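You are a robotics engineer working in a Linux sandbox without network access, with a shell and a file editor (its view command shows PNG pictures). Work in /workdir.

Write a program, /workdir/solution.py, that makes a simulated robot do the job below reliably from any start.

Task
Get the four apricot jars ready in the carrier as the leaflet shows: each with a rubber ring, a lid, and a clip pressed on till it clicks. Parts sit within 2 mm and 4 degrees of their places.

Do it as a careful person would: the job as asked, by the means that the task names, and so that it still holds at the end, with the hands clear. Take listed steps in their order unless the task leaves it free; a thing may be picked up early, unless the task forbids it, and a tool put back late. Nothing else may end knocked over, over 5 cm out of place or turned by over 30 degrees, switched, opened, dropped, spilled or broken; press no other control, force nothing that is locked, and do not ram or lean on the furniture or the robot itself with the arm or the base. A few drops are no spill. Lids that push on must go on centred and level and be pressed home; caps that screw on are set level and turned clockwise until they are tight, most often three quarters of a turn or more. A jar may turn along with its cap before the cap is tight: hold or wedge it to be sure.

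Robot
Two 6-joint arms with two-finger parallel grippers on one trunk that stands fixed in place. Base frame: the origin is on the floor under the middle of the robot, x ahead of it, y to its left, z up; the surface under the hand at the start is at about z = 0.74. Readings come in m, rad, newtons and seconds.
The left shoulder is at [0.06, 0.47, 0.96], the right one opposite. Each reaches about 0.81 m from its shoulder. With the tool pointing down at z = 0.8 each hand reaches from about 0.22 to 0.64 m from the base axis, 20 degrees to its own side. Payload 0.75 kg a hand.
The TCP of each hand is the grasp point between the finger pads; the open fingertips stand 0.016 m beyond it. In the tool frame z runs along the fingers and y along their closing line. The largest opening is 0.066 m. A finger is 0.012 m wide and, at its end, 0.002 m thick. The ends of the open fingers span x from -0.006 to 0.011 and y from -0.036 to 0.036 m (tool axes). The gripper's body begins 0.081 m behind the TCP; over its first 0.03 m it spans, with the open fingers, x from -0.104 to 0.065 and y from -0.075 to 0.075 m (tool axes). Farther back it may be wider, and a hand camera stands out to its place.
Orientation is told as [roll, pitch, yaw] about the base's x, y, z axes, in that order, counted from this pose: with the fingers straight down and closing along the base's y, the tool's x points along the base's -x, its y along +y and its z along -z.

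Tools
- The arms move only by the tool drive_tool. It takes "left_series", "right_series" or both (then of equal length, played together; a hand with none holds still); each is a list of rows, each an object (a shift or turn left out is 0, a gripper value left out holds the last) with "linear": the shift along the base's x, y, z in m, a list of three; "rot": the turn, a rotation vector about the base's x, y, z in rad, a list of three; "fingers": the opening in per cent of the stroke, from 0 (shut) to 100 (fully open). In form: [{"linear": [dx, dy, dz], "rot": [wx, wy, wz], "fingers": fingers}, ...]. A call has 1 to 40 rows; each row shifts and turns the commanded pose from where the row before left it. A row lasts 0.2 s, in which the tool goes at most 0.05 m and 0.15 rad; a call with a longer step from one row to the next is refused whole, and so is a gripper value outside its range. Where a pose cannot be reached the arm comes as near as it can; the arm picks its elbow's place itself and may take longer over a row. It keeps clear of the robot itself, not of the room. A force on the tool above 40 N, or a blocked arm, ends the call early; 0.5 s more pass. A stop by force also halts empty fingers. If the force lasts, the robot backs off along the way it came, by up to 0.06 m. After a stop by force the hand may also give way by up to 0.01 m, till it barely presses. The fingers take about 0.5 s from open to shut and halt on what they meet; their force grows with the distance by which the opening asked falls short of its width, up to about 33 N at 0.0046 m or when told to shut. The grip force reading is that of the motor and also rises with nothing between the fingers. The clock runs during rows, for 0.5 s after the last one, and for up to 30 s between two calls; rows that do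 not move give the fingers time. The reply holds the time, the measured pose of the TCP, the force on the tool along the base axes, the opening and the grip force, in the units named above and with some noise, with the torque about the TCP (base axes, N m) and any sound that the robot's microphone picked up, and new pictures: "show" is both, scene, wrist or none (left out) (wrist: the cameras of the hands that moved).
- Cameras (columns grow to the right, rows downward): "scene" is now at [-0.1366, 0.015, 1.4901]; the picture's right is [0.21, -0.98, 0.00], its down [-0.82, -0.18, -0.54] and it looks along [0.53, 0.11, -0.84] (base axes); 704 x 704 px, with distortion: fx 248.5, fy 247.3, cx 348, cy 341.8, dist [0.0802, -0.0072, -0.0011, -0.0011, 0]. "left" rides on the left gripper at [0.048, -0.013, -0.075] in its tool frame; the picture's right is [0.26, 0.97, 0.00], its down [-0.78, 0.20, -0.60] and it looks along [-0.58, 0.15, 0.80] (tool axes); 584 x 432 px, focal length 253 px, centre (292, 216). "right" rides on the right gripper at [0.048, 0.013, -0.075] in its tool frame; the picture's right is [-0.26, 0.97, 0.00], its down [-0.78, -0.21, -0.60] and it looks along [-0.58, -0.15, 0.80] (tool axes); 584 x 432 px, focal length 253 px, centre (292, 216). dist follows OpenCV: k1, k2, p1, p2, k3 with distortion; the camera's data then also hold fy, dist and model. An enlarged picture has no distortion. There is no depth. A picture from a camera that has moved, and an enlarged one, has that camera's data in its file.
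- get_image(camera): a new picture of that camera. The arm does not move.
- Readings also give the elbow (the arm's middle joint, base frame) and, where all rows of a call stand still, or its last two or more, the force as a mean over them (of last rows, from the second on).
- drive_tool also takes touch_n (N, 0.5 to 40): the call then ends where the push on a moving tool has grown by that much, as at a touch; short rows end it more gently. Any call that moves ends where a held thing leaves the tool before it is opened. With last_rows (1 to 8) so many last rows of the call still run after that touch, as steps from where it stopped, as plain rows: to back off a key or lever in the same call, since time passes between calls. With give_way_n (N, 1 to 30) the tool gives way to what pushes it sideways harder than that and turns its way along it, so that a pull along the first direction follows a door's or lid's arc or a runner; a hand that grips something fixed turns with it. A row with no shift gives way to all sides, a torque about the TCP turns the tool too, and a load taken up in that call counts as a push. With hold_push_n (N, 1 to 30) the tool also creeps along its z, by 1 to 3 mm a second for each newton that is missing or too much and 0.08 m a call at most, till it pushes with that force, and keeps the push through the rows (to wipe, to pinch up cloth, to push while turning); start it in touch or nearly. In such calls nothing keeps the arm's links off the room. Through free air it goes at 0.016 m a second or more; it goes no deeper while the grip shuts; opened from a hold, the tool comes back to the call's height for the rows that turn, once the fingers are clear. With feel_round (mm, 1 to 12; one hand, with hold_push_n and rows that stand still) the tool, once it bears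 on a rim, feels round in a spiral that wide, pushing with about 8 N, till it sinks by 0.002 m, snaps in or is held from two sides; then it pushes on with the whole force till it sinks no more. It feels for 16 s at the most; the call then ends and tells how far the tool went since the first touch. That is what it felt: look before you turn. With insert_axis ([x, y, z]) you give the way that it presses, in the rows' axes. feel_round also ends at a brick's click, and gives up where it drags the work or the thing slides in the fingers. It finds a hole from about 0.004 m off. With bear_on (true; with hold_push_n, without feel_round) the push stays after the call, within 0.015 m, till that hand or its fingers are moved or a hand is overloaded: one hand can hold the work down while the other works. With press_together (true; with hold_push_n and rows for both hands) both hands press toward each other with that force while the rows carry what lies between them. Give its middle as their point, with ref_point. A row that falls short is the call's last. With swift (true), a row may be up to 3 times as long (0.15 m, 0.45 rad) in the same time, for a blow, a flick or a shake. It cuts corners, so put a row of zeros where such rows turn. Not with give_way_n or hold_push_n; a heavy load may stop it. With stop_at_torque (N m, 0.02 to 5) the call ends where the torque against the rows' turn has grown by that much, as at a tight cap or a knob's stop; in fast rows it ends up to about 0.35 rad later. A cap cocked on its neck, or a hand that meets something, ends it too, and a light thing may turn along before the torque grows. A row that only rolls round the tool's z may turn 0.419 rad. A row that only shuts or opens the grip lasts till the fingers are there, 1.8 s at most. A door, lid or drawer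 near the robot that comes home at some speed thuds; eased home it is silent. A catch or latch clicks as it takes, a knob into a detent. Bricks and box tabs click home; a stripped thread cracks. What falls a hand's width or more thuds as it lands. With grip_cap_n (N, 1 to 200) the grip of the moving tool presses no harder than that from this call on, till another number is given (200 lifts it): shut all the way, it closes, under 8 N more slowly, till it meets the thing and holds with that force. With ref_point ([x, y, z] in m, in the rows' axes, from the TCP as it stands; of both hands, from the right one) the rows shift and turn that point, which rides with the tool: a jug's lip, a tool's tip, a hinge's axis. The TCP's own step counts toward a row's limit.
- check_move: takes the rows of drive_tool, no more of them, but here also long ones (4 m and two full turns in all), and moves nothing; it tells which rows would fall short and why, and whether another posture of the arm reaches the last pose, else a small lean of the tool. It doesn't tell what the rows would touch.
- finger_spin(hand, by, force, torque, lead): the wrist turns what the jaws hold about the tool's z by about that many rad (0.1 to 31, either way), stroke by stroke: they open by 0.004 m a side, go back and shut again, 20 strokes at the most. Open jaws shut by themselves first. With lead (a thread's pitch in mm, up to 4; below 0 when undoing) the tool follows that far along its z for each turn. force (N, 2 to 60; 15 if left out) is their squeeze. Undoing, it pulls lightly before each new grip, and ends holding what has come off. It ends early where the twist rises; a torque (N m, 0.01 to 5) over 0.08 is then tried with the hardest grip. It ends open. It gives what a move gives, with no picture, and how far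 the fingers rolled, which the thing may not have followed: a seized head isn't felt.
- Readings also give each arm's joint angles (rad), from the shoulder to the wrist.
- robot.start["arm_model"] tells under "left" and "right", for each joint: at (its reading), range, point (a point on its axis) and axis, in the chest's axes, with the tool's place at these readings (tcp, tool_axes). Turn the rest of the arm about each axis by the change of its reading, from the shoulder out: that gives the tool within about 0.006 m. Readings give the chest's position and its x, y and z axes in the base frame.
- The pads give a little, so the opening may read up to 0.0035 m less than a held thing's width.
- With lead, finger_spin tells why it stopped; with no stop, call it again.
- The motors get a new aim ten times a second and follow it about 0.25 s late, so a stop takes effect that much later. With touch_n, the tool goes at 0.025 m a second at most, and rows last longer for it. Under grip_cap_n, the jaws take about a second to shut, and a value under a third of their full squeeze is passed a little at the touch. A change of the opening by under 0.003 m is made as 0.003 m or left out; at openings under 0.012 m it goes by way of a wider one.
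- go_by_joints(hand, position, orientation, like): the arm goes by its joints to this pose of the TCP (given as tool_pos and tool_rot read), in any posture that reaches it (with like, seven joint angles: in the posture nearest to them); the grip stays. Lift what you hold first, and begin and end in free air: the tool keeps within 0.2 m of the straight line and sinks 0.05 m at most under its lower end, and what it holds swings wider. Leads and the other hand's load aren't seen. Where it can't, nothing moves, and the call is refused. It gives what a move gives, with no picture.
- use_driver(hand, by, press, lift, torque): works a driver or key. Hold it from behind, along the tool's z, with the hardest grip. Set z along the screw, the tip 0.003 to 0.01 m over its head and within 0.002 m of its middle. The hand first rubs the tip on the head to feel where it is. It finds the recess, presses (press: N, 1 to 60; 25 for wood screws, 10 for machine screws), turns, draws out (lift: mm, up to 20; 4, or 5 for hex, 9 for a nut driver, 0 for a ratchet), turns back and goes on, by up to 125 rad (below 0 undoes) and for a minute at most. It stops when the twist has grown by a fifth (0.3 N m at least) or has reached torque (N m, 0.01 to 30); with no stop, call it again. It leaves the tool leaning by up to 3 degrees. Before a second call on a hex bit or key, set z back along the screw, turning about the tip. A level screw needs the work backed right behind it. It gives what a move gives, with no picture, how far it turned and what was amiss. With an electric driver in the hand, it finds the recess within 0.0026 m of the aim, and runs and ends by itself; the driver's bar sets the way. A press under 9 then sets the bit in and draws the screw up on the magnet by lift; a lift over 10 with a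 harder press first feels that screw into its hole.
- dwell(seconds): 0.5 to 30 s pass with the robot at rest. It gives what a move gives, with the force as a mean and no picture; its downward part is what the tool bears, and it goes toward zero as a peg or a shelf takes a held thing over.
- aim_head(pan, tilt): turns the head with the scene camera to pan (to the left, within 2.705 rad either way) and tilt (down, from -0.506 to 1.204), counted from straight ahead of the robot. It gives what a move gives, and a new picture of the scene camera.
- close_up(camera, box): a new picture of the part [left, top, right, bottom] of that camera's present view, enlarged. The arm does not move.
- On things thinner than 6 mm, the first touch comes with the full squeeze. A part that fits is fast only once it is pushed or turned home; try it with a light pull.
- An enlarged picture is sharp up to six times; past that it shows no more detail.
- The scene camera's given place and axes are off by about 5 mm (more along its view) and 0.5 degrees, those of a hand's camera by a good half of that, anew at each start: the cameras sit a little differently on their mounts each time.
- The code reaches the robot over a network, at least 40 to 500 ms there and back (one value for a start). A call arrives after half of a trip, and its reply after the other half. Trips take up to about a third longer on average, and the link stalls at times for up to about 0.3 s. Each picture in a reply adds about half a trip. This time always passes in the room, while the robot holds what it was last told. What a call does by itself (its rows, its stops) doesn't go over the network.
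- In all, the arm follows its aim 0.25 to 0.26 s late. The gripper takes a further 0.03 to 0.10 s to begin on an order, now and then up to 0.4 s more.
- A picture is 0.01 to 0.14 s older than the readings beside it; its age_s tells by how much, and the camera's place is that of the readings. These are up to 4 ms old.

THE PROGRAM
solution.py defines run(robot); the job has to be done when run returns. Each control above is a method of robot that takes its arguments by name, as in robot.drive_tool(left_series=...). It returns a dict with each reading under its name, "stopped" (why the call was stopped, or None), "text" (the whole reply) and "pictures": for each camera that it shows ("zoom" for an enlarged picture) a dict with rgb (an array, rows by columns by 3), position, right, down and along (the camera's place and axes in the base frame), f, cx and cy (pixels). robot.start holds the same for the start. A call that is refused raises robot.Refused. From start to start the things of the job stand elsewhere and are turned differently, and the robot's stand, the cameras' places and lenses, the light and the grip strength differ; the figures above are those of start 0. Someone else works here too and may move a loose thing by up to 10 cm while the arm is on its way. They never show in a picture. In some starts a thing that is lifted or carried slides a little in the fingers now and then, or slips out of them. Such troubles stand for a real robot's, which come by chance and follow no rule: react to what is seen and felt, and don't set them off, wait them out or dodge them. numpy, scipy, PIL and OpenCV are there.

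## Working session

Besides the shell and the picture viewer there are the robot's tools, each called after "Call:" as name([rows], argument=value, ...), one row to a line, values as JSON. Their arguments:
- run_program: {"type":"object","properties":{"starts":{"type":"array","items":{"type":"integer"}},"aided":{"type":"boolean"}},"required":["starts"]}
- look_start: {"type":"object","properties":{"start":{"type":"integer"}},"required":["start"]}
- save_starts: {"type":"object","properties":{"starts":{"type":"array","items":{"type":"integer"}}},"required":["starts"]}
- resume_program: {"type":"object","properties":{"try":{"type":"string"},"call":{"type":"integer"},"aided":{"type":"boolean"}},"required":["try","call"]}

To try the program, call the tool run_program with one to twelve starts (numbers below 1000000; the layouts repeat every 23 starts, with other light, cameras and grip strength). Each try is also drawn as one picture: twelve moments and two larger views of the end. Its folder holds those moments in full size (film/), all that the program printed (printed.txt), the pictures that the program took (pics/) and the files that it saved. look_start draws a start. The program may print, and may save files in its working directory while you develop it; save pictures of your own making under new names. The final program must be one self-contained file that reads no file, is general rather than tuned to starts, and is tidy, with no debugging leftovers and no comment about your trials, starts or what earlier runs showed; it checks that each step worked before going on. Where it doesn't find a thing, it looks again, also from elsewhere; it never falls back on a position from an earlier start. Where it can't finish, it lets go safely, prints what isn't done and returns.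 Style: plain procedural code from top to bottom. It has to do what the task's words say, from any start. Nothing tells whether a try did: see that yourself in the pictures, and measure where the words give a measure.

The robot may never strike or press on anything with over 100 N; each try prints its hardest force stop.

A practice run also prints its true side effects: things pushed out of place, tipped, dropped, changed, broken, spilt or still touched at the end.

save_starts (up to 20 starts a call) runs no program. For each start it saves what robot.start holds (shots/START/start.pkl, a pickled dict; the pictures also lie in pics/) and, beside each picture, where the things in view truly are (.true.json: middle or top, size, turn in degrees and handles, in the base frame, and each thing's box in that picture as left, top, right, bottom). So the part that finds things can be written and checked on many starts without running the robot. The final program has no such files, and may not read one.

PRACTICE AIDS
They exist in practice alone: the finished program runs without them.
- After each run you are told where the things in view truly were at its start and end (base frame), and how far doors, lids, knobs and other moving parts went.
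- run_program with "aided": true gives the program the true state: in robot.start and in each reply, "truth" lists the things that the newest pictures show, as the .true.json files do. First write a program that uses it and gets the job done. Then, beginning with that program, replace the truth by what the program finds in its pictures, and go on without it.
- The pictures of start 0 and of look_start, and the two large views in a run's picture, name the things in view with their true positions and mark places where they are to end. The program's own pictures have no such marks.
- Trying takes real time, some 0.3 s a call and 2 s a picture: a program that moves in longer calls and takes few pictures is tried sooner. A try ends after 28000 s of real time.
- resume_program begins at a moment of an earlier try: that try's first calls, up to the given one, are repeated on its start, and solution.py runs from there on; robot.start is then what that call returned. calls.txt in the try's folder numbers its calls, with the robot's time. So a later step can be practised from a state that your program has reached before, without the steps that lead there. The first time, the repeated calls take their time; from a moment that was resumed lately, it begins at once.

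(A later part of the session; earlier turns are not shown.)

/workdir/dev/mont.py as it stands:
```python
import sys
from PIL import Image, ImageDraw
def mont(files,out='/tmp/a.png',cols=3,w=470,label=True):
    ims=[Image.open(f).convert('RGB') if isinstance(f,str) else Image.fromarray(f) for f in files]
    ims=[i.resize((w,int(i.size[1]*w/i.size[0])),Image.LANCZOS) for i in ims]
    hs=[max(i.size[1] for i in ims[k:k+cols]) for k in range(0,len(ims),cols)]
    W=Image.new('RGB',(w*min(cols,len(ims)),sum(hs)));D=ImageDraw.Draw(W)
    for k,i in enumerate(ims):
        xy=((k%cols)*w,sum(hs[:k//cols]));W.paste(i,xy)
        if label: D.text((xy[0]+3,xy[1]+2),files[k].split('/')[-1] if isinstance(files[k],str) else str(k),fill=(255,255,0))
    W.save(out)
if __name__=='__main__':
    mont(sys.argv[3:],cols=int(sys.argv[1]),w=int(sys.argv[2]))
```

```bash
cd /workdir; cat src/d_pictures.py; cat dev/devlog.py dev/full.py dev/y1.py dev/mk.sh dev/nt.sh
```

```text
# ---------------------------------------------------------------- pictures and outlines
#
# An outline is an array with a row for each edge point: place (0:3), direction of the edge (3:6), a
# direction across it (6:9), the mix of colours that grows that way (9: its number in MIXES, negative
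# where it falls) and whether the point can be seen (10). A shape gives the outline for an eye's place.

ANY, LIGHTER, WARMER, REDDER, COOLER = range(5)
MIXES = np.array([[0, 0, 0], [1 / 3, 1 / 3, 1 / 3], [0.5, 0, -0.5], [0.5, -0.5, 0], [0, 0.5, 0.5]], np.float32)
DIRECTIONS = 16
UNSEEN_SCORE = 70
CLUTTER = 0.6


def stated_pose(picture):
    pose = shift(*picture["position"])
    pose[:3, :3] = Rotation.from_matrix(np.transpose([picture[k] for k in ("right", "down", "along")])).as_matrix()
    return pose


def new_view(picture, pose):
    rgb = np.asarray(picture["rgb"], np.float32)
    return {"pose": pose, "f": picture["f"], "centre": np.array([picture["cx"], picture["cy"]]),
            "dist": picture.get("dist"), "image": cv2.GaussianBlur(rgb, (0, 0), 0.7), "maps": {},
            "size": np.array(rgb.shape[1::-1]), "hidden": np.zeros(rgb.shape[:2], np.uint8)}


def project(view, points):
    local = (points - view["pose"][:3, 3]) @ view["pose"][:3, :3]
    flat = local[..., :2] / np.maximum(local[..., 2:], 1e-3)
    if view["dist"] is not None:
        r2 = (flat ** 2).sum(-1, keepdims=True)
        flat = flat * (1 + view["dist"][0] * r2 + view["dist"][1] * r2 ** 2)
    return view["f"] * flat + view["centre"]


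def point_at(view, pixel, height):
    """The point at a height that a pixel shows."""
    ray = view["pose"][:3, :3] @ np.r_[(pixel - view["centre"]) / view["f"], 1]
    return view["pose"][:3, 3] + ray * (height - view["pose"][2, 3]) / min(ray[2], -0.05)


def pixels_per_metre(view, point):
    return view["f"] / max(0.02, (point - view["pose"][:3, 3]) @ view["pose"][:3, 2])


def sample(image, pixels, smooth=cv2.INTER_LINEAR):
    """The image at a two-dimensional array of pixel places."""
    return cv2.remap(image, (pixels - 0.5).astype(np.float32), None, smooth, borderMode=cv2.BORDER_REPLICATE)


def hiding(view, bodies, margin=0.001):
    """The view with what some convex bodies cover marked as hidden."""
    hidden = view["hidden"].copy()
    for points in bodies:
        hull = cv2.convexHull(np.clip(project(view, points), -9000, 9000).astype(np.int32))
        cv2.fillConvexPoly(hidden, hull, 1)
        cv2.polylines(hidden, [hull], True, 1, 1 + int(2 * margin * pixels_per_metre(view, points.mean(0))))
    return dict(view, hidden=hidden)


def cropped(view, point, radius):
    """The part of a wide view that shows what lies within a distance of a point."""
    half = int(1.3 * radius * pixels_per_metre(view, point)) + 10
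    if 4 * half > view["size"].max():
        return view
    middle = np.clip(project(view, point), 0, view["size"]).astype(int)
    low, high = np.maximum(middle - half, 0), np.minimum(middle + half, view["size"])
    part = np.s_[low[1]:high[1], low[0]:high[0]]
    return dict(view, image=view["image"][part], hidden=view["hidden"][part], centre=view["centre"] - low,
                size=high - low, maps={})


def edge_rows(points, along, across, mix, seen=True):
    rows = np.empty((len(points), 11))
    rows[:, :3], rows[:, 3:6], rows[:, 6:9], rows[:, 9], rows[:, 10] = points, along, across, mix, seen
    return rows


def line_edge(start, end, across, mix, step, seen=True):
    start, end = np.array(start), np.array(end)
    count = max(2, round(np.linalg.norm(end - start) / step))
    points = start + (np.arange(count)[:, None] + 0.5) / count * (end - start)
    return edge_rows(points, unit(end - start), across, mix, seen)


def spokes(count):
    angle = np.arange(count) * 2 * np.pi / count
    return np.c_[np.cos(angle), np.sin(angle), np.zeros(count)]


def circle_edge(radius, height, mix, seen=True):
    """A circle about the z axis; the mix grows outward."""
    out = spokes(40)
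    return edge_rows(radius * out + np.multiply.outer(height, Z), out[:, [1, 0, 2]] * [-1, 1, 0], out, mix, seen)


def facing(eye, radius):
    """Which points of such a circle lie on the eye's side of its cylinder."""
    return spokes(40) @ eye > radius


def flank_edges(eye, radius, low, high, mix):
    """The two straight sides of a cylinder about the z axis; the mix grows outward."""
    toward, spread = np.arctan2(eye[1], eye[0]), np.arccos(radius / max(radius, np.hypot(*eye[:2])))
    outs = [np.array([np.cos(angle), np.sin(angle), 0]) for angle in (toward - spread, toward + spread)]
    return [line_edge(radius * out + low * Z, radius * out + high * Z, out, mix, 0.003, spread > 0) for out in outs]


def box_edges(centre, half, eye, mix):
    """The silhouette of a box; the mix grows outward."""
    edges, axes = [], np.eye(3)
    for k, a, b in zip(*grid(range(3), (-1, 1), (-1, 1))):
        i, j = (k + 1) % 3, (k + 2) % 3
        middle = centre + a * half[i] * axes[i] + b * half[j] * axes[j]
        reach = (half[k] - 0.002) * axes[k]
        if ((eye - middle)[i] * a > 0) != ((eye - middle)[j] * b > 0):
            edges.append(line_edge(middle - reach, middle + reach, a * axes[i] + b * axes[j], mix, 0.005))
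    return edges


def outline_in(view, shape, pose, most=10000):
    """A shape's outline in its own frame, as the view sees it at a pose."""
    outline = shape((inv(pose) @ view["pose"])[:3, 3])
    outline = outline[outline[:, 10] > 0]
    return outline[np.linspace(0, len(outline) - 1, min(most, len(outline))).astype(int)]


def trace(view, outline, pose):
    """Pixel places of an outline at a pose, and the pixel directions in which its mixes grow."""
    local = inv(view["pose"]) @ pose
    points = carry(local, outline[:, :3])
    flat = points[..., :2] / np.maximum(points[..., 2:], 1e-3)
    along, across = [way[..., :2] - flat * way[..., 2:]
                     for k in (3, 6) for way in [outline[:, k:k + 3] @ np.swapaxes(local[..., :3, :3], -1, -2)]]
    sense = (along[..., 0] * across[..., 1] > along[..., 1] * across[..., 0]) == (outline[:, 9] >= 0)
    return view["f"] * flat + view["centre"], np.arctan2(along[..., 1], along[..., 0]) + np.pi * (sense - 0.5)


def match_edges(view, outline, pose, reach):
    """For each outline point that the view shows, the best picture edge within reach (pixels) across it.

    Gives the rows that have one, their pixel normals, how far the edges lie along these, and how many rows show.
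    """
    at, angle = trace(view, outline, pose)
    pixel = np.clip(at, 0, view["size"] - 1).astype(int)
    index = np.flatnonzero(((at > 3) & (at < view["size"] - 3)).all(1) & (view["hidden"][pixel[:, 1], pixel[:, 0]] == 0))
    normal, offsets = np.c_[np.cos(angle), np.sin(angle)][index], np.arange(-reach - 1, reach + 1.01, 0.5)
    if not len(index):
        return index, normal, np.zeros(0), 0
    line = at[index, None] + offsets[:, None] * normal[:, None]
    side = 1.2 * normal[:, None, ::-1] * [-1, 1]
    profile = sum(sample(view["image"], line + k * side, cv2.INTER_CUBIC) for k in (-1, 0, 1)) / 3
    slope = (profile[:, 2:] - profile[:, :-2]) / (profile.mean(1, keepdims=True) + 10)
    mix = np.abs(outline[index, 9:10]).astype(int)
    strength = np.where(mix == ANY, 0.8 * np.sqrt((slope ** 2).mean(2)), (slope * MIXES[mix]).sum(2))
    before, middle, after = strength[:, :-2], strength[:, 1:-1], strength[:, 2:]
    peak = (middle >= before) & (middle > after) & (middle > 0.02)
    score = np.sqrt(np.abs(middle)) * peak * np.exp(-0.5 * (offsets[2:-2] / reach) ** 2)
    best = np.arange(len(index)), score.argmax(1)
    fine = 0.25 * (before - after)[best] / np.minimum((before - 2 * middle + after)[best], -1e-9)
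    good = score[best] > 0
    return index[good], normal[good], (offsets[2:-2][best[1]] + fine)[good], len(index)


def fit_pose(views, shape, pose, spread, reaches, prior=None):
    """Fits a shape's pose to the edges in the views.

    `spread` is how far the pose may be from `prior` (shift and turn, along the outer axes). Gives the
    pose, its information matrix, and the share and the number of edge points that lie on an edge.
    """
    prior = pose if prior is None else prior
    hold = np.diag(1 / np.square(spread))
    for reach in reaches:
        misses, slopes, shown = [], [], 0
        for view in views:
            outline = outline_in(view, shape, pose)
            index, normal, offset, count = match_edges(view, outline, pose, reach)
            points, shown = carry(pose, outline[index, :3]), shown + count
            moves = project(view, points + 1e-5 * np.eye(3)[:, None]) - project(view, points)
            pull = (moves * normal).sum(2).T / 1e-5
            misses.append(-offset)
            slopes.append(np.c_[pull, np.cross(points - pose[:3, 3], pull)])
        miss, slope, step = np.concatenate(misses), np.vstack(slopes), np.zeros(6)
        for width in np.maximum(0.7, 0.7 * reach * 0.8 ** np.arange(6)):
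            weight = 2 / (1 + ((miss + slope @ step) / width) ** 2) ** 2
            information = slope.T @ (weight[:, None] * slope)
            step = -np.linalg.solve(information + hold, slope.T @ (weight * miss) + hold @ gap(prior, pose))
        pose = nudged(pose, step)
    hits = int((np.abs(miss + slope @ step) < 0.9).sum())
    return pose, information, hits / max(shown, 1), hits


def edge_maps(view, mixes, cell):
    """How clear an edge lies near each cell of pixels (0 to 255), for each mix and direction."""
    key = (cell, *mixes)
    if key not in view["maps"]:
        soft = cv2.GaussianBlur(np.log(view["image"] + 10), (0, 0), 0.6)
        maps = []
        for mix in mixes:
            size = angle = 0
            for plane in (cv2.split(soft) if mix == ANY else [soft @ (MIXES[mix] * 1.5)]):
                slope, way = cv2.cartToPolar(*[cv2.Sobel(plane, cv2.CV_32F, *d, scale=1 / 8) for d in ((1, 0), (0, 1))])
                size, angle = np.maximum(size, slope), np.where(slope > size, way, angle)
            strength = np.clip((size - 0.01) * (255 / 0.04), 0, 255).astype(np.uint8)
            period = DIRECTIONS // 2 if mix == ANY else DIRECTIONS
            sector = (angle * (DIRECTIONS / 2 / np.pi)).astype(np.uint8) % period
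            near = [cv2.dilate(strength * (sector == k), np.ones((cell * 2 - 1,) * 2, np.uint8))
                    [cell // 2::cell, cell // 2::cell].copy() for k in range(period)]
            clutter = CLUTTER * np.mean(near, 0) * (mix == ANY)
            maps += [cv2.subtract(np.maximum(near[k % period], near[(k - 1) % period]), clutter.astype(np.uint8))
                     for k in range(DIRECTIONS)]
        view["maps"][key] = np.array(maps)
    return view["maps"][key]


def mixes_of(outline):
    return np.unique(np.abs(outline[:, 9])).astype(int)


def map_places(view, outline, poses, mixes, cell):
    """Where an outline's points fall in the edge maps: layer, row and column."""
    at, angle = trace(view, outline, poses)
    column, row = np.moveaxis(np.floor(at / cell).astype(int), -1, 0)
    sector = np.rint(angle * (DIRECTIONS / 2 / np.pi)).astype(int) % DIRECTIONS
    return DIRECTIONS * np.searchsorted(mixes, np.abs(outline[:, 9])) + sector, row, column


def score_poses(view, outline, poses, cell):
    """How well an outline lies on the picture's edges (0 to 1) at each of many poses."""
    mixes, scores = mixes_of(outline), []
    maps, hidden = edge_maps(view, mixes, cell), view["hidden"][cell // 2::cell, cell // 2::cell]
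    for part in np.array_split(poses, 1 + len(poses) * len(outline) // 30000):
        layer, row, column = map_places(view, outline, part, mixes, cell)
        inside = row.clip(0, maps.shape[1] - 1), column.clip(0, maps.shape[2] - 1)
        seen = (inside[0] == row) & (inside[1] == column) & (hidden[inside] == 0)
        scores.append(np.where(seen, maps[layer, *inside], UNSEEN_SCORE).mean(1) / 255)
    return np.concatenate(scores)


def search_pose(view, shape, pose, pivot, spread, cells, count=500, most=70):
    """The pose nearby that suits the picture best, by ever finer clouds of trial poses that turn about a pivot."""
    outline, chance = outline_in(view, shape, pose, most), np.random.default_rng(0)
    best = np.zeros((1, 6))
    for cell in cells:
        steps = best[chance.integers(len(best), size=count)] + chance.normal(size=(count, 6)) * spread * cell / cells[0]
        steps[:len(best)] = best
        poses = shift(*(pivot + steps[:, :3]).T)
        poses[:, :3, :3] = Rotation.from_rotvec(steps[:, 3:]).as_matrix()
        poses = poses @ shift(*-pivot) @ pose
        order = np.argsort(-score_poses(view, outline, poses, cell), kind="stable")
        best = steps[order[:12]]
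    return poses[order[0]]


def zoom_box(view, points):
    """The part of a view, of the view's own shape, that just holds some points."""
    pixels = project(view, points)
    half = view["size"] / 2 * np.clip((np.ptp(pixels, axis=0) / view["size"]).max(), 1 / 6, 1)
    middle = np.clip((pixels.min(0) + pixels.max(0)) / 2, half, view["size"] - half)
    return np.clip(np.r_[middle - half, middle + half], 0, np.tile(view["size"], 2)).tolist()


def around(point, radius):
    return point + radius * np.vstack([np.eye(3), -np.eye(3)])


def scene_view(s, points):
    """An enlarged picture from the scene camera that holds some points."""
    picture = command(s, "close_up", camera="scene", box=zoom_box(s["scene"], points))["pictures"]["zoom"]
    return new_view(picture, s["scene"]["pose"])


def stitched_view(s, points):
    """A row of enlarged pictures from the scene camera that holds some points, joined into one view."""
    pixels = np.clip(project(s["scene"], points), 1, s["scene"]["size"] - 1)
    (left, top), (width, side) = pixels.min(0), np.ptp(pixels, axis=0)
    pictures = [command(s, "close_up", camera="scene", box=[float(v) for v in (x, top, x + side, top + side)])["pictures"]["zoom"]
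                for x in np.linspace(left, left + width - side, int(width / (0.97 * side)) + 1)]
    f = pictures[0]["f"]
    firsts, lasts = [np.array([(k * np.array(p["rgb"].shape[1::-1]) - [p["cx"], p["cy"]]) * f / p["f"] for p in pictures])
                     for k in (0, 1)]
    low, high = np.array([firsts[0, 0], firsts[:, 1].max()]) + 2, np.array([lasts[-1, 0], lasts[:, 1].min()]) - 2
    canvas = np.zeros((*(high - low)[::-1].astype(int), 3), np.uint8)
    for picture, first in zip(pictures, firsts):
        scale = f / picture["f"]
        cv2.warpAffine(np.asarray(picture["rgb"], np.uint8), np.c_[scale * np.eye(2), first - low + (scale - 1) / 2],
                       canvas.shape[1::-1], canvas, cv2.INTER_CUBIC, cv2.BORDER_TRANSPARENT)
    return new_view({"rgb": canvas, "f": f, "cx": -low[0], "cy": -low[1]}, s["scene"]["pose"])


def hand_view(s, arm, points=None):
    """A picture from a hand's camera, enlarged to hold some points if they are given."""
    hand = arm["hand"]
    if points is None:
        picture = command(s, "get_image", camera=hand)["pictures"][hand]
    else:
        box = zoom_box(dict(arm["lens"], pose=tool_now(arm) @ mount(arm)), points)
        picture = command(s, "close_up", camera=hand, box=box)["pictures"]["zoom"]
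    arm["q"] = solve_joints(hand, stated_pose(picture) @ inv(arm["mount"]))
    view = dict(new_view(picture, tool_now(arm) @ mount(arm)), q=arm["q"], tool=tool_now(arm))
    return hiding(view, [carry(view["tool"], finger) for finger in finger_corners(arm["opening"])])

# ================================================================ development only
import pickle, time, os, sys, traceback, resource
np.set_printoptions(precision=4, suppress=True, linewidth=170)
LOG = []; VIEWS = []; DEV = {"n": 0, "t0": time.time()}
def note(*a, quiet=False):
    if not quiet: print("[%d]" % DEV["n"], *a, file=NOTES, flush=True)
NOTES = open("notes.txt", "w")
_print = print
def print(*a, **k):
    _print(*a, **k)
    if "file" not in k: _print("[%d] PRINT" % DEV["n"], *a, file=NOTES, flush=True)
_command = command
def command(s, name, **kw):
    r = _command(s, name, **kw); DEV["n"] += 1
    d = {k: v for k, v in r.items() if k != "pictures"}
    d.update(call=name, kw=kw, n=DEV["n"], aim={h: np.array(s[h].get("aim", np.zeros(6))) for h in HANDS}, q={h: s[h]["q"].copy() for h in HANDS},
             load={h: s[h]["load"] and s[h]["load"].get("kind") for h in HANDS}, npics=len(r.get("pictures") or {}), lost={h: s[h].get("lost") for h in HANDS})
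    LOG.append(d)
    if r.get("truth"): s["truth"] = r["truth"]; d.pop("truth")
    d.pop("text"); DEV["s"] = s
    if r.get("stopped"): note("STOPPED", r["stopped"])
    for line in r["text"].split("\n"):
        if "reach" in line or "heard" in line: note("TEXT", line)
    return r
_new_view = new_view
def new_view(picture, pose):
    v = _new_view(picture, pose); v["call"] = DEV["n"]; VIEWS.append({k: v[k] for k in ("pose", "f", "centre", "call")}); return v
def strip(x):
    if isinstance(x, dict): return {k: strip(v) for k, v in x.items() if k not in ("robot", "image", "maps")}
    if isinstance(x, list): return [strip(v) for v in x]
    return x
def snapshot(s, name=None):
    light = lambda v: {k: x for k, x in v.items() if k not in ("image", "maps", "hidden")}
    c = {k: v for k, v in s.items() if k not in ("robot", "ground")}; c["scene"] = light(s["scene"])
    for h in HANDS: c[h] = dict(s[h], lens=light(s[h]["lens"]))
    pickle.dump(c, open(name or "state_%d.pkl" % DEV["n"], "wb"))
def finish():
    pickle.dump(LOG, open("log.pkl", "wb"))
    pickle.dump(VIEWS, open("views.pkl", "wb")); pickle.dump(SHOTS, open("shots.pkl", "wb"))
    print("calls", DEV["n"], "pictures", sum(d["npics"] for d in LOG), "real %.0f s" % (time.time() - DEV["t0"]), "cpu %.0f s" % time.process_time(), "rss %.0f MB" % (resource.getrusage(resource.RUSAGE_SELF).ru_maxrss / 1024))
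def restore(robot, path):
    s = pickle.load(open(path, "rb")); s["robot"] = robot; return s
def run(robot):
    try: experiment(robot)
    except Exception: print(traceback.format_exc())
    finally: finish()
def resume(robot, path):
    s = restore(robot, path); take_readings(s, robot.start); s["truth"] = robot.start.get("truth"); lay_ground(s)
    DEV["n"] = int(path.split("_")[-1][:-4])
    return s
NAMES = {"jar": "apricot", "ring": "ring", "lid": "lid", "clip": "clip"}
def mm(v): return "(" + " ".join("%.1f" % (1000 * x) for x in v) + ")"
def where(s, thing):
    p = inv(s["board"]) @ thing["pose"]; c = carry(p, KINDS[thing["kind"]]["centre"])[0] * 1000
    return "@%.0f,%.0f,%.0f t%.0f" % (*c, np.arccos(np.clip(p[2, 2], -1, 1)) / DEG)
def truths(s):
    T = s.get("truth") or []
    T = T["things"] if isinstance(T, dict) else T
    for t in T:
        if "carrier" in t["name"]: DEV["origin"] = np.array(t["centre"]) - [0, 0, 0.015]
    return T
def nearest_true(s, kind, place):
    T = [t for t in truths(s) if NAMES[kind] in t["name"]]
    if not T or "origin" not in DEV: return None, None
    t = min(T, key=lambda t: np.linalg.norm(np.array(t["centre"]) - DEV["origin"] - place))
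    return t, np.array(t["centre"]) - DEV["origin"] - place
TRUE_CENTRE = {"jar": 0.049, "ring": 0, "lid": 0.0052, "clip": -0.0066}
def vs(s, thing):
    p = inv(s["board"]) @ thing["pose"]
    t, e = nearest_true(s, thing["kind"], carry(p, TRUE_CENTRE[thing["kind"]] * Z)[0])
    if t is None or np.linalg.norm(e) > 0.04: return "err ?"
    return "err " + mm(-e) + " tilt %.0f/%.0f" % (np.arccos(np.clip(p[2, 2], -1, 1)) / DEG, t["tilt"])
def true_seat(s, kind, pocket):
    t, e = nearest_true(s, kind, POCKETS[pocket] + (SEATS[kind] + TRUE_CENTRE[kind]) * Z)
    return "?" if t is None or np.linalg.norm(e) > 0.05 else mm(e) + " tilt %.0f yaw %.0f" % (t["tilt"], t["yaw"])
SHOTS = []
def shot(view, kind, pose):
    SHOTS.append(dict(n=view["call"], kind=kind, pose=pose.copy(), cam=view["pose"], tool=view.get("tool"), hidden=np.packbits(view["hidden"]), size=view["size"],
                      board=DEV["s"]["board"], truth=truths(DEV["s"]), origin=DEV.get("origin"), q=view.get("q")))
    return ""
def last(arm):
    d = [d for d in LOG if "time_s" in d][-1]; h = arm["hand"]
    return "F %s open %.1f" % (np.round(d[h + "_wrist_force"]), d[h + "_opening"] * 1000)
def err(arm, T): return np.round(gap(T, tool_now(arm)) * 1000, 1)
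def whole(s, kinds=None):
    for kind in kinds or KINDS:
        for pocket in range(len(POCKETS)):
            if seated(s, kind, pocket) is None:
                if not bring(s, kind, pocket):
                    print("GAVE UP", kind, pocket); return
                snapshot(s); note("snapshot")
    use_only(s, None)
    print("DONE")
def experiment(robot):
    s = begin(robot); prepare(s); s["ready"] = True; snapshot(s); note("snapshot")
    whole(s)
#!/bin/bash
cd /workdir; cat src/[a-z]_*.py dev/devlog.py "${@/#/dev/}" > solution.py; python3 -m py_compile solution.py && rm -rf __pycache__
#!/bin/bash
# nt.sh run from to
awk -v a=${2:-0} -v b=${3:-99999} '{ if (match($0,/^\[[0-9]+\]/)) n=substr($0,2,RLENGTH-2)+0; if (n>=a && n<=b) print }' /workdir/runs/$1/notes.txt | grep -v "snapshot\|PRINT Trying again: stopped\|\] shut\|at goal" | sed 's/the force on the tool passed its limit at/F/; s/(the readings are from after the stop)//; s/; the commanded pose is now the measured one//' | cut -c1-${W:-150}
```

```bash
cd /workdir; grep -n "def bear_down" -A14 src_v2/c_motion.py; cat dev/t8.py; cat dev/t1.py | head -60; cat dev/calls.py; cat dev/ed.py; ls runs | tail; ls runs/031* | head -30; nproc; free -g
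```

```text
131:def bear_down(s, arm, q, force):
132-    """Holds a posture while pressing down with a force, or bearing one where it is negative."""
133-    arm["push"] = force
134-    drive(s, arm, [resting_aim(arm, q)[0]] * 2, 0.2)
135-
136-
137-def set_fingers(s, arm, opening):
138-    rows = [{"fingers": float(np.clip(100 * opening / STROKE, 0, 100))}, {"linear": [0, 0, 0]}]
139-    command(s, "drive_tool", **{arm["hand"] + "_series": rows})
exec(open('/tmp/t1.py').read())
def lean(T): return int(np.degrees(np.arccos(-T[2,2])))
for k in map(int,sys.argv[1:]):
    s=pickle.load(open(f'/workdir/dev/data/state{k}.pkl','rb')); t=time.time(); out=[]
    for x in s['things']: x['failed']=new_thing(x['kind'],0)['failed']
    for kind in KINDS:
        line=[]
        for pocket in range(4):
            for a in range(5):
                free=[x for x in of_kind(s,kind) if x['pocket'] is None]
                if not free: line.append('none'); break
                p=plan_hop(s,free,pocket)
                if p is None: line.append('FAIL%s'%[tuple(int(u) for u in carry(inv(s['board']),centre_of(x))[0]*1000) for x in free]); break
                line.append('%s%d:%.1f%s'%(p['arm']['hand'][0],lean(p['tool']),p['cost'],'' if p['pocket'] is not None else '>' if p['grip']['seats'] else '>>'))
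                p['thing'].update(pose=p['goal'],pocket=p['pocket'])
                if p['pocket'] is not None: break
        out.append(' '.join(line).replace('> ','>'))
    print(k,' | '.join(out),'%.0fs'%(time.time()-t),flush=True)
exec(open('/workdir/dev/lib.py').read())
import time
cv2.setNumThreads(1)
def load(k):
    d=pickle.load(open(f'/workdir/dev/data/s{k}.pkl','rb'))
    s={'scene':new_view(d['scene'],d['pose']),'board':d['board'],'things':[]}
    wide=new_view(d['wide'],d['pose'])
    s['leaflet'],s['cloth']=find_leaflet(s,wide),find_cloth(s); lay_ground(s)
    return d,s,new_view(d['pic'],d['pose']),wide
import sys, pickle, numpy as np
exec(open('/workdir/dev/lib.py').read())
np.set_printoptions(precision=3, suppress=True, linewidth=200)
L = pickle.load(open('/workdir/runs/%s/log.pkl' % sys.argv[1], 'rb'))
a, b = int(sys.argv[2]), int(sys.argv[3])
for d in L:
    if a <= d['n'] <= b:
        kw = d['kw']; h = 'left' if 'left_series' in kw or kw.get('hand') == 'left' or kw.get('camera') == 'left' else 'right'
        if d['call'] not in ('drive_tool', 'go_by_joints'):
            print(d['n'], d['call'], kw.get('camera', '')); continue
        rows = kw.get(h + '_series', [])
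        fing = [round(r['fingers']) for r in rows if 'fingers' in r]
        print(d['n'], h[0], len(rows), fing or '', 'pos', np.array(d[h + '_tool_pos']), 'q', d['q'][h], 'aim-q', np.round((d['aim'][h] - d['q'][h]) * 1000).astype(int), 'F', np.round(d[h + '_wrist_force']).astype(int), 'op %.1f' % (1000 * d[h + '_opening']), 'STOP' if d['stopped'] else '', d.get('heard') or '')
def sub(path, old, new, count=1):
    path='/workdir/src/'+path if '/' not in path else path
    s=open(path).read(); assert s.count(old)>=1, (path, old); open(path,'w').write(s.replace(old,new,count))
def between(path, a, b, new):
    path='/workdir/src/'+path if '/' not in path else path
    s=open(path).read(); i=s.index(a); j=s.index(b,i) if b else len(s); open(path,'w').write(s[:i]+new+s[j:])
031_start16
031_start2
031_start20
031_start21
031_start8
031_start9
032_start21
033_start21
034_start0
035_start0
runs/031_start0:
calls.txt
film
film.png
log.pkl
notes.txt
pics
printed.txt
shots.pkl
solution.py
state_117.pkl
state_142.pkl
state_187.pkl
state_212.pkl
state_240.pkl
state_269.pkl
state_299.pkl
state_331.pkl
state_358.pkl
state_390.pkl
state_418.pkl
state_444.pkl
state_473.pkl
state_530.pkl
state_584.pkl
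state_618.pkl
state_70.pkl
views.pkl

runs/031_start1:
2
               total        used        free      shared  buff/cache   available
Mem:               3           0           3           0           0           3
Swap:              0           0           0
```

View /workdir/start0/pics/000_scene.png

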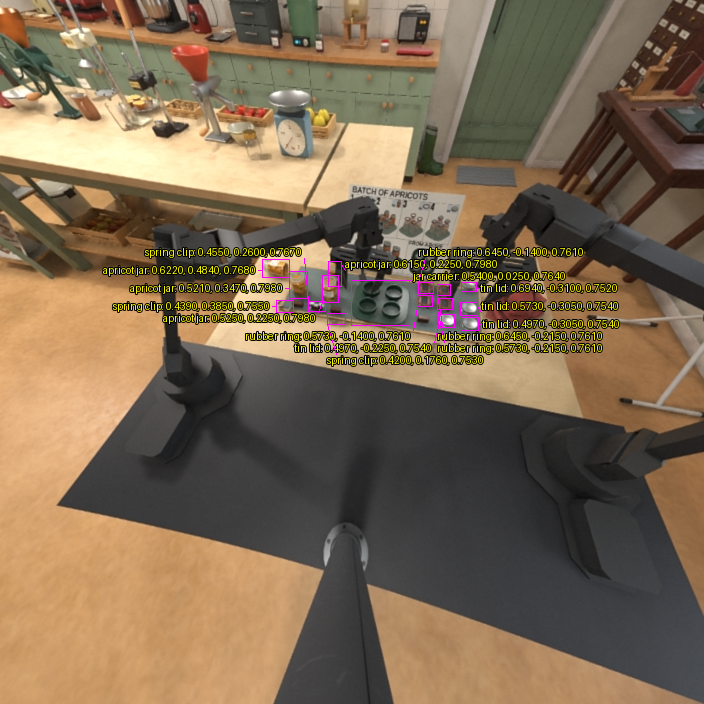

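```bash
cd /workdir; for r in 031_start0 031_start8 031_start16 031_start9; do echo == $r; grep -n "press\|SEAT clip\|PLAN clip\|at goal\|TEXT" runs/$r/notes.txt | awk '/PLAN clip/{f=1} f' | cut -c1-170 | head -42; done
```

```text
== 031_start0
148:[450] PLAN clip 0 @-179,-218,-4 t90 right 29 0 tilt 38 cost 1.2 seat
153:[462] at goal (-0.2 -0.2 -0.1) F [ 5.  5. -0.] open 61.2
154:[468] TEXT heard: snap
155:[468] press 18 (-0.9 -0.9 -2.3) F [ 1.  0. 18.] open 61.2
158:[473] SEAT clip 0 (0.4 -0.2 0.0) angle 0.7 jar (-0.9 1.0) TRUE ? jar (-0.0 0.0 0.0) tilt 0 yaw -92
161:[479] PLAN clip 1 @-85,235,17 t0 left 9 1 tilt 30 cost 1.3 seat
167:[501] at goal (-0.7 0.0 -1.6) F [-6.  5. -1.] open 61.2
168:[507] TEXT heard: snap
169:[507] press 18 (-0.6 -0.3 -2.4) F [ 1.  1. 15.] open 61.2
172:[512] SEAT clip 1 (-0.2 0.2 -0.1) angle 0.6 jar (-2.1 -0.1) TRUE (-2.0 0.0 0.1) tilt 0 yaw 90 jar (-1.0 0.0 0.0) tilt 0 yaw -59
179:[530] SEAT clip 1 (0.3 1.1 0.0) angle 0.4 jar (-1.2 0.1) TRUE (-0.0 1.0 0.1) tilt 0 yaw 90 jar (-0.0 1.0 0.0) tilt 0 yaw -59
182:[536] PLAN clip 2 @-101,360,6 t90 left 6 0 tilt 15 cost 2.7 seat
187:[551] at goal (-0.1 0.3 -0.4) F [ 2. -6. -2.] open 61.2
188:[558] TEXT heard: snap
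189:[558] press 22 (-0.6 1.0 -2.6) F [ 3. -3. 20.] open 61.2
192:[563] SEAT clip 2 (0.6 -0.1 -0.6) angle 2.2 jar (-1.4 1.7) TRUE (-1.0 1.0 0.1) tilt 0 yaw 90 jar (-1.0 1.0 0.0) tilt 0 yaw -30
199:[584] SEAT clip 2 (0.7 -0.5 -0.2) angle 0.9 jar (0.4 0.3) TRUE (1.0 0.0 0.1) tilt 0 yaw 89 jar (1.0 0.0 0.0) tilt 0 yaw -30
202:[590] PLAN clip 3 @-120,151,3 t123 left 6 0 tilt 48 cost 3.8 seat
207:[607] at goal (-0.1 -0.3 -0.1) F [-1.  2. -0.] open 61.2
208:[613] TEXT heard: snap
209:[613] press 18 (-1.1 0.5 -2.6) F [ 4. -3. 16.] open 61.2
212:[618] SEAT clip 3 (-0.6 0.9 -0.4) angle 0.4 jar (0.3 0.6) TRUE (-0.0 2.0 0.1) tilt 0 yaw 90 jar (-0.0 2.0 0.0) tilt 0 yaw -79
== 031_start8
204:[689] PLAN clip 0 @59,429,-4 t90 left 7 0 tilt 30 cost 2.3 seat
210:[714] at goal (-0.8 -0.3 1.4) F [-4.  6. -2.] open 61.3
211:[720] TEXT heard: snap
212:[720] press 18 (-0.2 0.5 -2.0) F [ 4. -2. 17.] open 61.3
215:[725] SEAT clip 0 (0.1 0.7 -0.2) angle 0.8 jar (-2.0 1.3) TRUE (-1.0 1.0 0.1) tilt 0 yaw 90 jar (-1.0 1.0 0.0) tilt 0 yaw -50
223:[753] SEAT clip 0 (0.7 0.6 -0.2) angle 0.4 jar (0.4 -1.0) TRUE (1.0 -1.0 0.1) tilt 0 yaw 90 jar (1.0 -1.0 0.0) tilt 0 yaw -50
226:[759] PLAN clip 1 @-121,-165,5 t90 right 18 1 tilt 15 cost 4.2 @-215,-28,-3 t90
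230:[776] at goal (-0.8 0.2 -0.2) F [ 1.  3. -2.] open 61.3
232:[785] PLAN clip 1 @-215,-28,-4 t90 left 8 0 tilt 45 cost 1.1 seat
237:[799] at goal (-0.3 -0.2 -0.2) F [ 2. -2. -2.] open 61.3
238:[806] TEXT heard: snap
239:[806] press 22 (-0.7 0.1 -1.9) F [ 8. -6. 20.] open 61.3
242:[811] SEAT clip 1 (0.4 1.1 -0.5) angle 0.8 jar (-0.4 1.1) TRUE ? jar (-0.0 1.0 0.0) tilt 0 yaw 33
245:[817] PLAN clip 2 @-134,210,3 t90 left 17 1 tilt 13 cost 5.1 @-215,-28,-3 t90
249:[839] at goal (-0.1 -0.2 -0.3) F [ 3. -5. -1.] open 61.3
251:[848] PLAN clip 2 @-216,-28,-4 t90 right 8 0 tilt 45 cost 1.1 seat
256:[870] at goal (-0.1 -0.6 -0.8) F [-2. -4. -0.] open 61.3
257:[877] press 22 (-1.9 -0.6 -3.1) F [-1. -2. 23.] open 61.3
258:[878] press 26 (-2.0 -0.6 -3.2) F [ 3.  6. 27.] open 61.3
261:[883] SEAT clip 2 (-2.6 0.3 -0.8) angle 0.9 jar (-1.3 0.6) TRUE (-3.0 0.0 0.1) tilt 0 yaw 89 jar (-0.0 -1.0 0.0) tilt 0 yaw 119
265:[903] SEAT clip 2 (-3.2 -0.9 -0.4) angle 2.4 jar (-1.6 0.2) TRUE (-4.0 -2.0 0.1) tilt 0 yaw 88 jar (-0.0 -2.0 0.0) tilt 0 yaw 119
266:[909] TEXT heard: snap
270:[923] SEAT clip 2 (0.2 -0.8 0.7) angle 2.6 jar (-1.2 -0.4) TRUE (-0.0 -1.0 0.1) tilt 0 yaw 92 jar (-0.0 -1.0 0.0) tilt 0 yaw 123
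273:[929] PLAN clip 3 @-144,292,5 t180 left 23 1 tilt 0 cost 8.3 @-215,42,6 t180
278:[947] at goal (-0.1 -0.0 0.3) F [ 0.  0. -1.] open 61.3
280:[956] PLAN clip 3 @-216,45,5 t180 left 2 0 tilt 45 cost 4.7 @-180,182,-3 t90
284:[973] at goal (-0.3 -0.0 -0.0) F [-2.  4. -0.] open 61.3
286:[982] PLAN clip 3 @-182,182,-4 t90 left 8 0 tilt 45 cost 1.1 seat
292:[1004] at goal (0.2 0.2 0.2) F [-2.  3.  0.] open 61.3
293:[1009] TEXT heard: snap
294:[1009] press 14 (-0.6 1.3 -2.2) F [ 7. -6. 11.] open 61.3
297:[1014] SEAT clip 3 (0.3 -0.0 -0.4) angle 0.2 jar (-1.2 1.8) TRUE (-1.0 0.0 0.1) tilt 0 yaw 90 jar (-1.0 0.0 0.0) tilt 0 yaw -149
304:[1037] SEAT clip 3 (0.8 -0.3 -0.4) angle 1.4 jar (-0.7 -0.2) TRUE (-0.0 -1.0 0.1) tilt 0 yaw 90 jar (-0.0 -1.0 0.0) tilt 0 yaw -149
== 031_start16
147:[433] PLAN clip 0 @-171,-185,-4 t90 right 7 0 tilt 30 cost 1.6 seat
152:[447] at goal (-0.1 -0.3 0.2) F [-3. -3. -0.] open 61.1
153:[454] press 22 (-1.8 -2.5 -6.2) F [ 1.  0. 21.] open 61.1
154:[455] press 26 (-2.0 -2.7 -6.3) F [ 1. -1. 26.] open 61.1
157:[460] SEAT clip 0 (-2.6 -0.4 -1.2) angle 0.6 jar (-1.4 -1.1) TRUE ? jar (-1.0 -0.0 0.0) tilt 0 yaw -11
161:[480] BAD SEAT clip 0 (6.5 0.4) 4.75697736018855 TRUE ?
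164:[486] PLAN clip 0 @38,-45,104 t0 right 8 0 tilt 45 cost 1.7 seat
169:[508] at goal (0.3 0.1 0.6) F [ 1.  2. -1.] open 61.1
170:[515] TEXT heard: snap
171:[515] press 22 (0.0 -1.7 -2.1) F [ 6.  4. 20.] open 61.1
174:[520] SEAT clip 0 (-0.4 0.0 -0.4) angle 0.2 jar (-0.9 -0.4) TRUE ? jar (-1.0 -0.0 0.0) tilt 0 yaw -11
177:[526] PLAN clip 1 @-163,304,-4 t90 left 7 0 tilt 30 cost 1.7 seat
182:[544] at goal (0.2 0.4 -0.1) F [-0. -1. -2.] open 61.1
183:[551] press 22 (-0.5 1.0 -1.4) F [ 2.  1. 21.] open 61.1
184:[552] TEXT heard: snap
185:[552] press 26 (-0.3 1.1 -2.1) F [ 6. -4. 27.] open 61.1
188:[557] SEAT clip 1 (-0.4 0.3 0.1) angle 2.8 jar (-2.1 0.8) TRUE (-1.0 1.0 0.1) tilt 0 yaw 90 jar (-1.0 1.0 0.0) tilt 0 yaw 180
194:[572] SEAT clip 1 (-0.1 -0.1 -0.7) angle 1.9 jar (-0.2 0.3) TRUE (-0.0 0.0 0.1) tilt 0 yaw 91 jar (-0.0 0.0 0.0) tilt 0 yaw -179
197:[578] PLAN clip 2 @-107,299,4 t90 left 17 1 tilt 1 cost 4.7 @-215,25,-3 t90
201:[591] at goal (0.6 -0.4 -0.0) F [-2.  2. -0.] open 61.1
205:[600] PLAN clip 2 @-215,25,-4 t90 right 8 0 tilt 45 cost 1.1 seat
210:[617] at goal (0.1 0.5 1.2) F [-1. -3. -2.] open 61.1
211:[624] TEXT heard: snap
212:[624] press 22 (-0.1 -1.8 -1.9) F [ 7.  4. 20.] open 61.1
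215:[629] SEAT clip 2 (-0.3 -0.0 -0.5) angle 0.7 jar (-1.7 -0.6) TRUE (-2.0 -1.0 0.1) tilt 0 yaw 89 jar (-2.0 -1.0 0.0) tilt 0 yaw -128
221:[645] SEAT clip 2 (-0.4 -0.2 -0.1) angle 1.0 jar (-1.4 -1.2) TRUE (-1.0 -1.0 0.1) tilt 0 yaw 89 jar (-1.0 -1.0 0.0) tilt 0 yaw -129
227:[663] SEAT clip 2 (-0.1 0.0 0.7) angle 1.6 jar (0.5 0.6) TRUE (1.0 1.0 0.1) tilt 0 yaw 89 jar (1.0 1.0 0.0) tilt 0 yaw -129
238:[683] PLAN clip 3 @-83,184,5 t90 left 7 0 tilt 30 cost 2.0 seat
243:[698] at goal (-0.1 0.4 -0.1) F [-0.  1. -1.] open 61.1
244:[704] TEXT heard: snap
245:[704] press 18 (-0.3 0.6 -2.1) F [ 3. -5. 18.] open 61.1
248:[709] SEAT clip 3 (-0.4 0.2 -0.2) angle 0.3 jar (-1.8 0.5) TRUE (-2.0 1.0 0.1) tilt 0 yaw 90 jar (-2.0 1.0 0.0) tilt 0 yaw 160
254:[728] SEAT clip 3 (-1.3 1.0 -0.2) angle 0.5 jar (1.4 0.3) TRUE (-1.0 1.0 0.1) tilt 0 yaw 90 jar (-1.0 1.0 0.0) tilt 0 yaw 161
== 031_start9
288:[972] PLAN clip 0 @-72,274,5 t90 left 14 1 tilt 45 cost 1.1 seat
293:[989] at goal (0.2 -0.3 0.7) F [ 1.  1. -0.] open 61.1
294:[996] press 22 (-2.8 0.9 -5.5) F [ 6. -6. 22.] open 61.1
295:[997] press 26 (-3.0 1.0 -5.6) F [ 8. -8. 26.] open 61.1
298:[1002] SEAT clip 0 (-3.4 1.4 -0.8) angle 0.4 jar (-0.2 1.1) TRUE (-5.0 2.0 0.1) tilt 0 yaw 91 jar (-1.0 1.0 0.0) tilt 0 yaw 142
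302:[1022] BAD SEAT clip 0 (3.7 0.6) 6.395839962026769 TRUE (-5.0 1.0 0.1) tilt 0 yaw 84
305:[1028] PLAN clip 0 @41,-44,104 t0 left 9 0 tilt 30 cost 3.8 seat
310:[1045] at goal (0.5 -0.1 0.9) F [ 5. -4. -0.] open 61.3
311:[1052] press 22 (-1.3 1.0 -2.7) F [-2.  2. 18.] open 61.3
312:[1053] TEXT heard: snap
313:[1053] press 26 (-0.6 0.2 -3.6) F [10. -8. 23.] open 61.3
316:[1058] SEAT clip 0 (-0.2 0.0 -0.2) angle 0.5 jar (0.3 2.5) TRUE (-0.0 2.0 0.1) tilt 0 yaw 91 jar (-0.0 2.0 0.0) tilt 0 yaw 140
322:[1073] SEAT clip 0 (0.1 -1.5 -1.4) angle 0.7 jar (2.0 1.2) TRUE (2.0 0.0 0.1) tilt 0 yaw 91 jar (2.0 0.0 0.0) tilt 0 yaw 139
329:[1093] SEAT clip 0 (-0.1 -1.1 -1.2) angle 2.2 jar (1.7 0.5) TRUE (-0.0 0.0 0.1) tilt 0 yaw 91 jar (-0.0 0.0 0.0) tilt 0 yaw 140
335:[1111] SEAT clip 0 (0.1 -1.7 -2.0) angle 1.6 jar (3.1 0.6) TRUE (1.0 0.0 0.1) tilt 0 yaw 91 jar (1.0 0.0 0.0) tilt 0 yaw 140
338:[1117] PLAN clip 1 @-133,-211,2 t90 left 8 0 tilt 46 cost 1.6 seat
343:[1136] at goal (-0.4 0.4 -0.9) F [ 1. -1. -1.] open 61.1
344:[1143] press 22 (-1.5 -0.0 -2.2) F [ 3. -1. 20.] open 61.1
345:[1144] press 26 (-1.5 -0.1 -2.2) F [ 6. -5. 24.] open 61.1
348:[1149] SEAT clip 1 (-0.1 0.2 1.2) angle 2.1 jar (-0.2 2.2) TRUE ? jar (-1.0 1.0 0.0) tilt 0 yaw -75
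352:[1169] SEAT clip 1 (0.9 -0.3 1.0) angle 1.0 jar (1.0 1.5) TRUE ? jar (1.0 1.0 0.0) tilt 0 yaw -75
356:[1189] BAD SEAT clip 1 (0.3 2.1) 5.464431042597075 TRUE ?
359:[1195] PLAN clip 1 @48,45,105 t0 left 12 1 tilt 15 cost 1.2 seat
364:[1216] at goal (-0.2 0.1 0.3) F [-0.  0. -1.] open 61.1
365:[1223] press 22 (-0.8 0.8 -1.6) F [ 7. -4. 21.] open 61.1
366:[1224] press 26 (-0.9 0.8 -1.8) F [ 5. -3. 24.] open 61.1
369:[1229] SEAT clip 1 (0.5 -0.3 0.7) angle 0.6 jar (1.6 1.4) TRUE ? jar (-0.0 1.0 0.0) tilt 0 yaw -73
373:[1249] SEAT clip 1 (0.5 0.0 1.9) angle 0.9 jar (3.3 0.7) TRUE ? jar (1.0 0.0 0.0) tilt 0 yaw -73
375:[1269] TEXT heard: snap
376:[1269] press 14 (1.5 -1.1 6.1) F [-1. -0. 29.] open 0.0
379:[1273] SEAT clip 1 (0.8 -0.6 -0.2) angle 1.5 jar (4.1 -0.5) TRUE ? jar (1.0 -1.0 0.0) tilt 0 yaw -72
386:[1300] SEAT clip 1 (0.5 -0.7 -0.1) angle 2.4 jar (1.9 0.2) TRUE ? jar (-1.0 -1.0 0.0) tilt 0 yaw -72
393:[1335] PLAN clip 2 @-129,198,3 t96 left 25 1 tilt 45 cost 4.6 seat
398:[1354] at goal (0.4 0.1 0.1) F [ 0. -0. -1.] open 61.1
399:[1360] TEXT heard: snap
400:[1360] press 18 (0.1 1.9 -2.1) F [ 7. -7. 16.] open 61.1
403:[1365] SEAT clip 2 (1.2 0.2 -0.2) angle 4.9 jar (-0.7 1.7) TRUE (-0.0 0.0 0.1) tilt 0 yaw 95 jar (-0.0 0.0 0.0) tilt 0 yaw 121
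409:[1383] BAD SEAT clip 2 (2.0 1.1) 5.7810423736030305 TRUE (2.0 0.0 0.1) tilt 0 yaw 96
410:[1383] SEAT clip 2 (1.7 -1.0 -1.1) angle 5.8 jar (1.9 1.5) TRUE (2.0 0.0 0.1) tilt 0 yaw 96 jar (2.0 0.0 0.0) tilt 0 yaw 122
416:[1401] BAD SEAT clip 2 (1.1 0.2) 6.04605578192775 TRUE (-0.0 -1.0 0.1) tilt 0 yaw 97
417:[1401] SEAT clip 2 (1.1 -0.3 -0.2) angle 6.0 jar (0.2 1.1) TRUE (-0.0 -1.0 0.1) tilt 0 yaw 97 jar (-0.0 -1.0 0.0) tilt 0 yaw 122
420:[1407] PLAN clip 3 @-132,375,-4 t90 left 5 0 tilt 0 cost 4.1 @-217,-123,-3 t90
```

```bash
cd /workdir; ls runs/031_start0/pics | head -12; ls runs/031_start0/pics | wc -l; cat dev/lib.py; cat runs/031_start0/pics/*scene*.json | head -30; tail -5 runs/031_start0/printed.txt; df -h /workdir | tail -1; du -sh runs
```

```text
000_left.json
000_left.png
000_right.json
000_right.png
000_scene.json
000_scene.png
006_scene.json
006_scene.png
007_zoom.json
007_zoom.png
008_zoom.json
008_zoom.png
318
import glob, pickle, json, sys, os
exec("".join(open(f).read() for f in sorted(glob.glob('/workdir/src/[a-z]_*.py'))))
np.set_printoptions(precision=4, suppress=True, linewidth=170)
def note(*a,quiet=False): pass
where=vs=shot=mm=lambda *a:''
from PIL import Image
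sys.path.insert(0,'/workdir/dev')
from mont import mont
def loadpic(f):
    c=json.load(open(f.replace('.png','.json')))
    c['rgb']=np.array(Image.open(f).convert('RGB'))
    return c
def runpics(run):
    L=pickle.load(open(run+'/log.pkl','rb')); F=[f for f in sorted(glob.glob(run+'/pics/*.png'),key=lambda f:int(os.path.basename(f).split('_')[0])) if not os.path.basename(f).startswith('000')]
    N=[d['n'] for d in L for _ in range(d['npics'])]
    return dict(zip(N,F[len(F)-len(N):]))
def shots(run):
    P=runpics(run); S=pickle.load(open(run+'/shots.pkl','rb'))
    for sh in S: sh['file']=P[sh['n']]; sh['run']=run
    return S
def view_of(sh,hidden=True):
    w=new_view(loadpic(sh['file']),sh['cam']); w['tool']=sh['tool']
    if hidden: w['hidden']=np.unpackbits(sh['hidden'])[:w['hidden'].size].reshape(w['hidden'].shape)
    return w
def draw(view,items,scale=1,box=None,label=None,step=1):
    im=np.ascontiguousarray(view['image'].clip(0,255).astype(np.uint8))
    im[view['hidden']>0]=im[view['hidden']>0]//2+np.array([0,0,80],np.uint8)
    o=np.zeros(2)
    if box is not None:
        b=np.round(box).astype(int); pad=cv2.copyMakeBorder(im,2000,2000,2000,2000,cv2.BORDER_CONSTANT); im=np.ascontiguousarray(pad[b[1]+2000:b[3]+2000,b[0]+2000:b[2]+2000]); o=b[:2]
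    im=cv2.resize(im,None,fx=scale,fy=scale,interpolation=cv2.INTER_CUBIC)
    for shape,pose in items:
        e=outline_in(view,shape,pose); at,n=trace(view,e,pose)
        idx,nn,off,_=match_edges(view,e,pose,1.5); ok=np.zeros(len(e),bool); ok[idx]=np.abs(off)<0.9
        for p,g in zip(at[::step].clip(-999,9999),ok[::step]): cv2.circle(im,tuple(np.round(((p-o)*scale-0.5)*4).astype(int)),4,(0,255,0) if g else (255,0,255),-1,cv2.LINE_AA,2)
    if label: cv2.putText(im,str(label),(3,12),0,0.4,(255,255,0),1,cv2.LINE_AA)
    return im
def sheet(ims,cols,path='/tmp/a.png'):
    h=max(i.shape[0] for i in ims); w=max(i.shape[1] for i in ims); rows=-(-len(ims)//cols); out=np.zeros((rows*h,cols*w,3),np.uint8)
    for k,i in enumerate(ims): out[k//cols*h:k//cols*h+i.shape[0],k%cols*w:k%cols*w+i.shape[1]]=i
    Image.fromarray(out).save(path)
{"position": [-0.1366, 0.015, 1.4901], "right": [0.2089, -0.9779, 0.0], "down": [-0.8202, -0.1752, -0.5445], "along": [0.5325, 0.1137, -0.8387], "f": 248.5, "cx": 348.0, "cy": 341.8, "fy": 247.3, "dist": [0.0802, -0.0072, -0.0011, -0.0011, 0], "model": "radial", "age_s": 0.032}{"position": [-0.1253, -0.002, 1.503], "right": [-0.0235, -0.9997, 0.0], "down": [-0.7365, 0.0173, -0.6762], "along": [0.676, -0.0159, -0.7367], "f": 248.5, "cx": 348.0, "cy": 341.8, "fy": 247.3, "dist": [0.0802, -0.0072, -0.0011, -0.0011, 0], "model": "radial", "age_s": 0.04}DONE
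calls 619 pictures 156 real 1283 s cpu 58 s rss 248 MB
/dev/vda        252G  3.3G   78G   5% /
1.6G	runs
```

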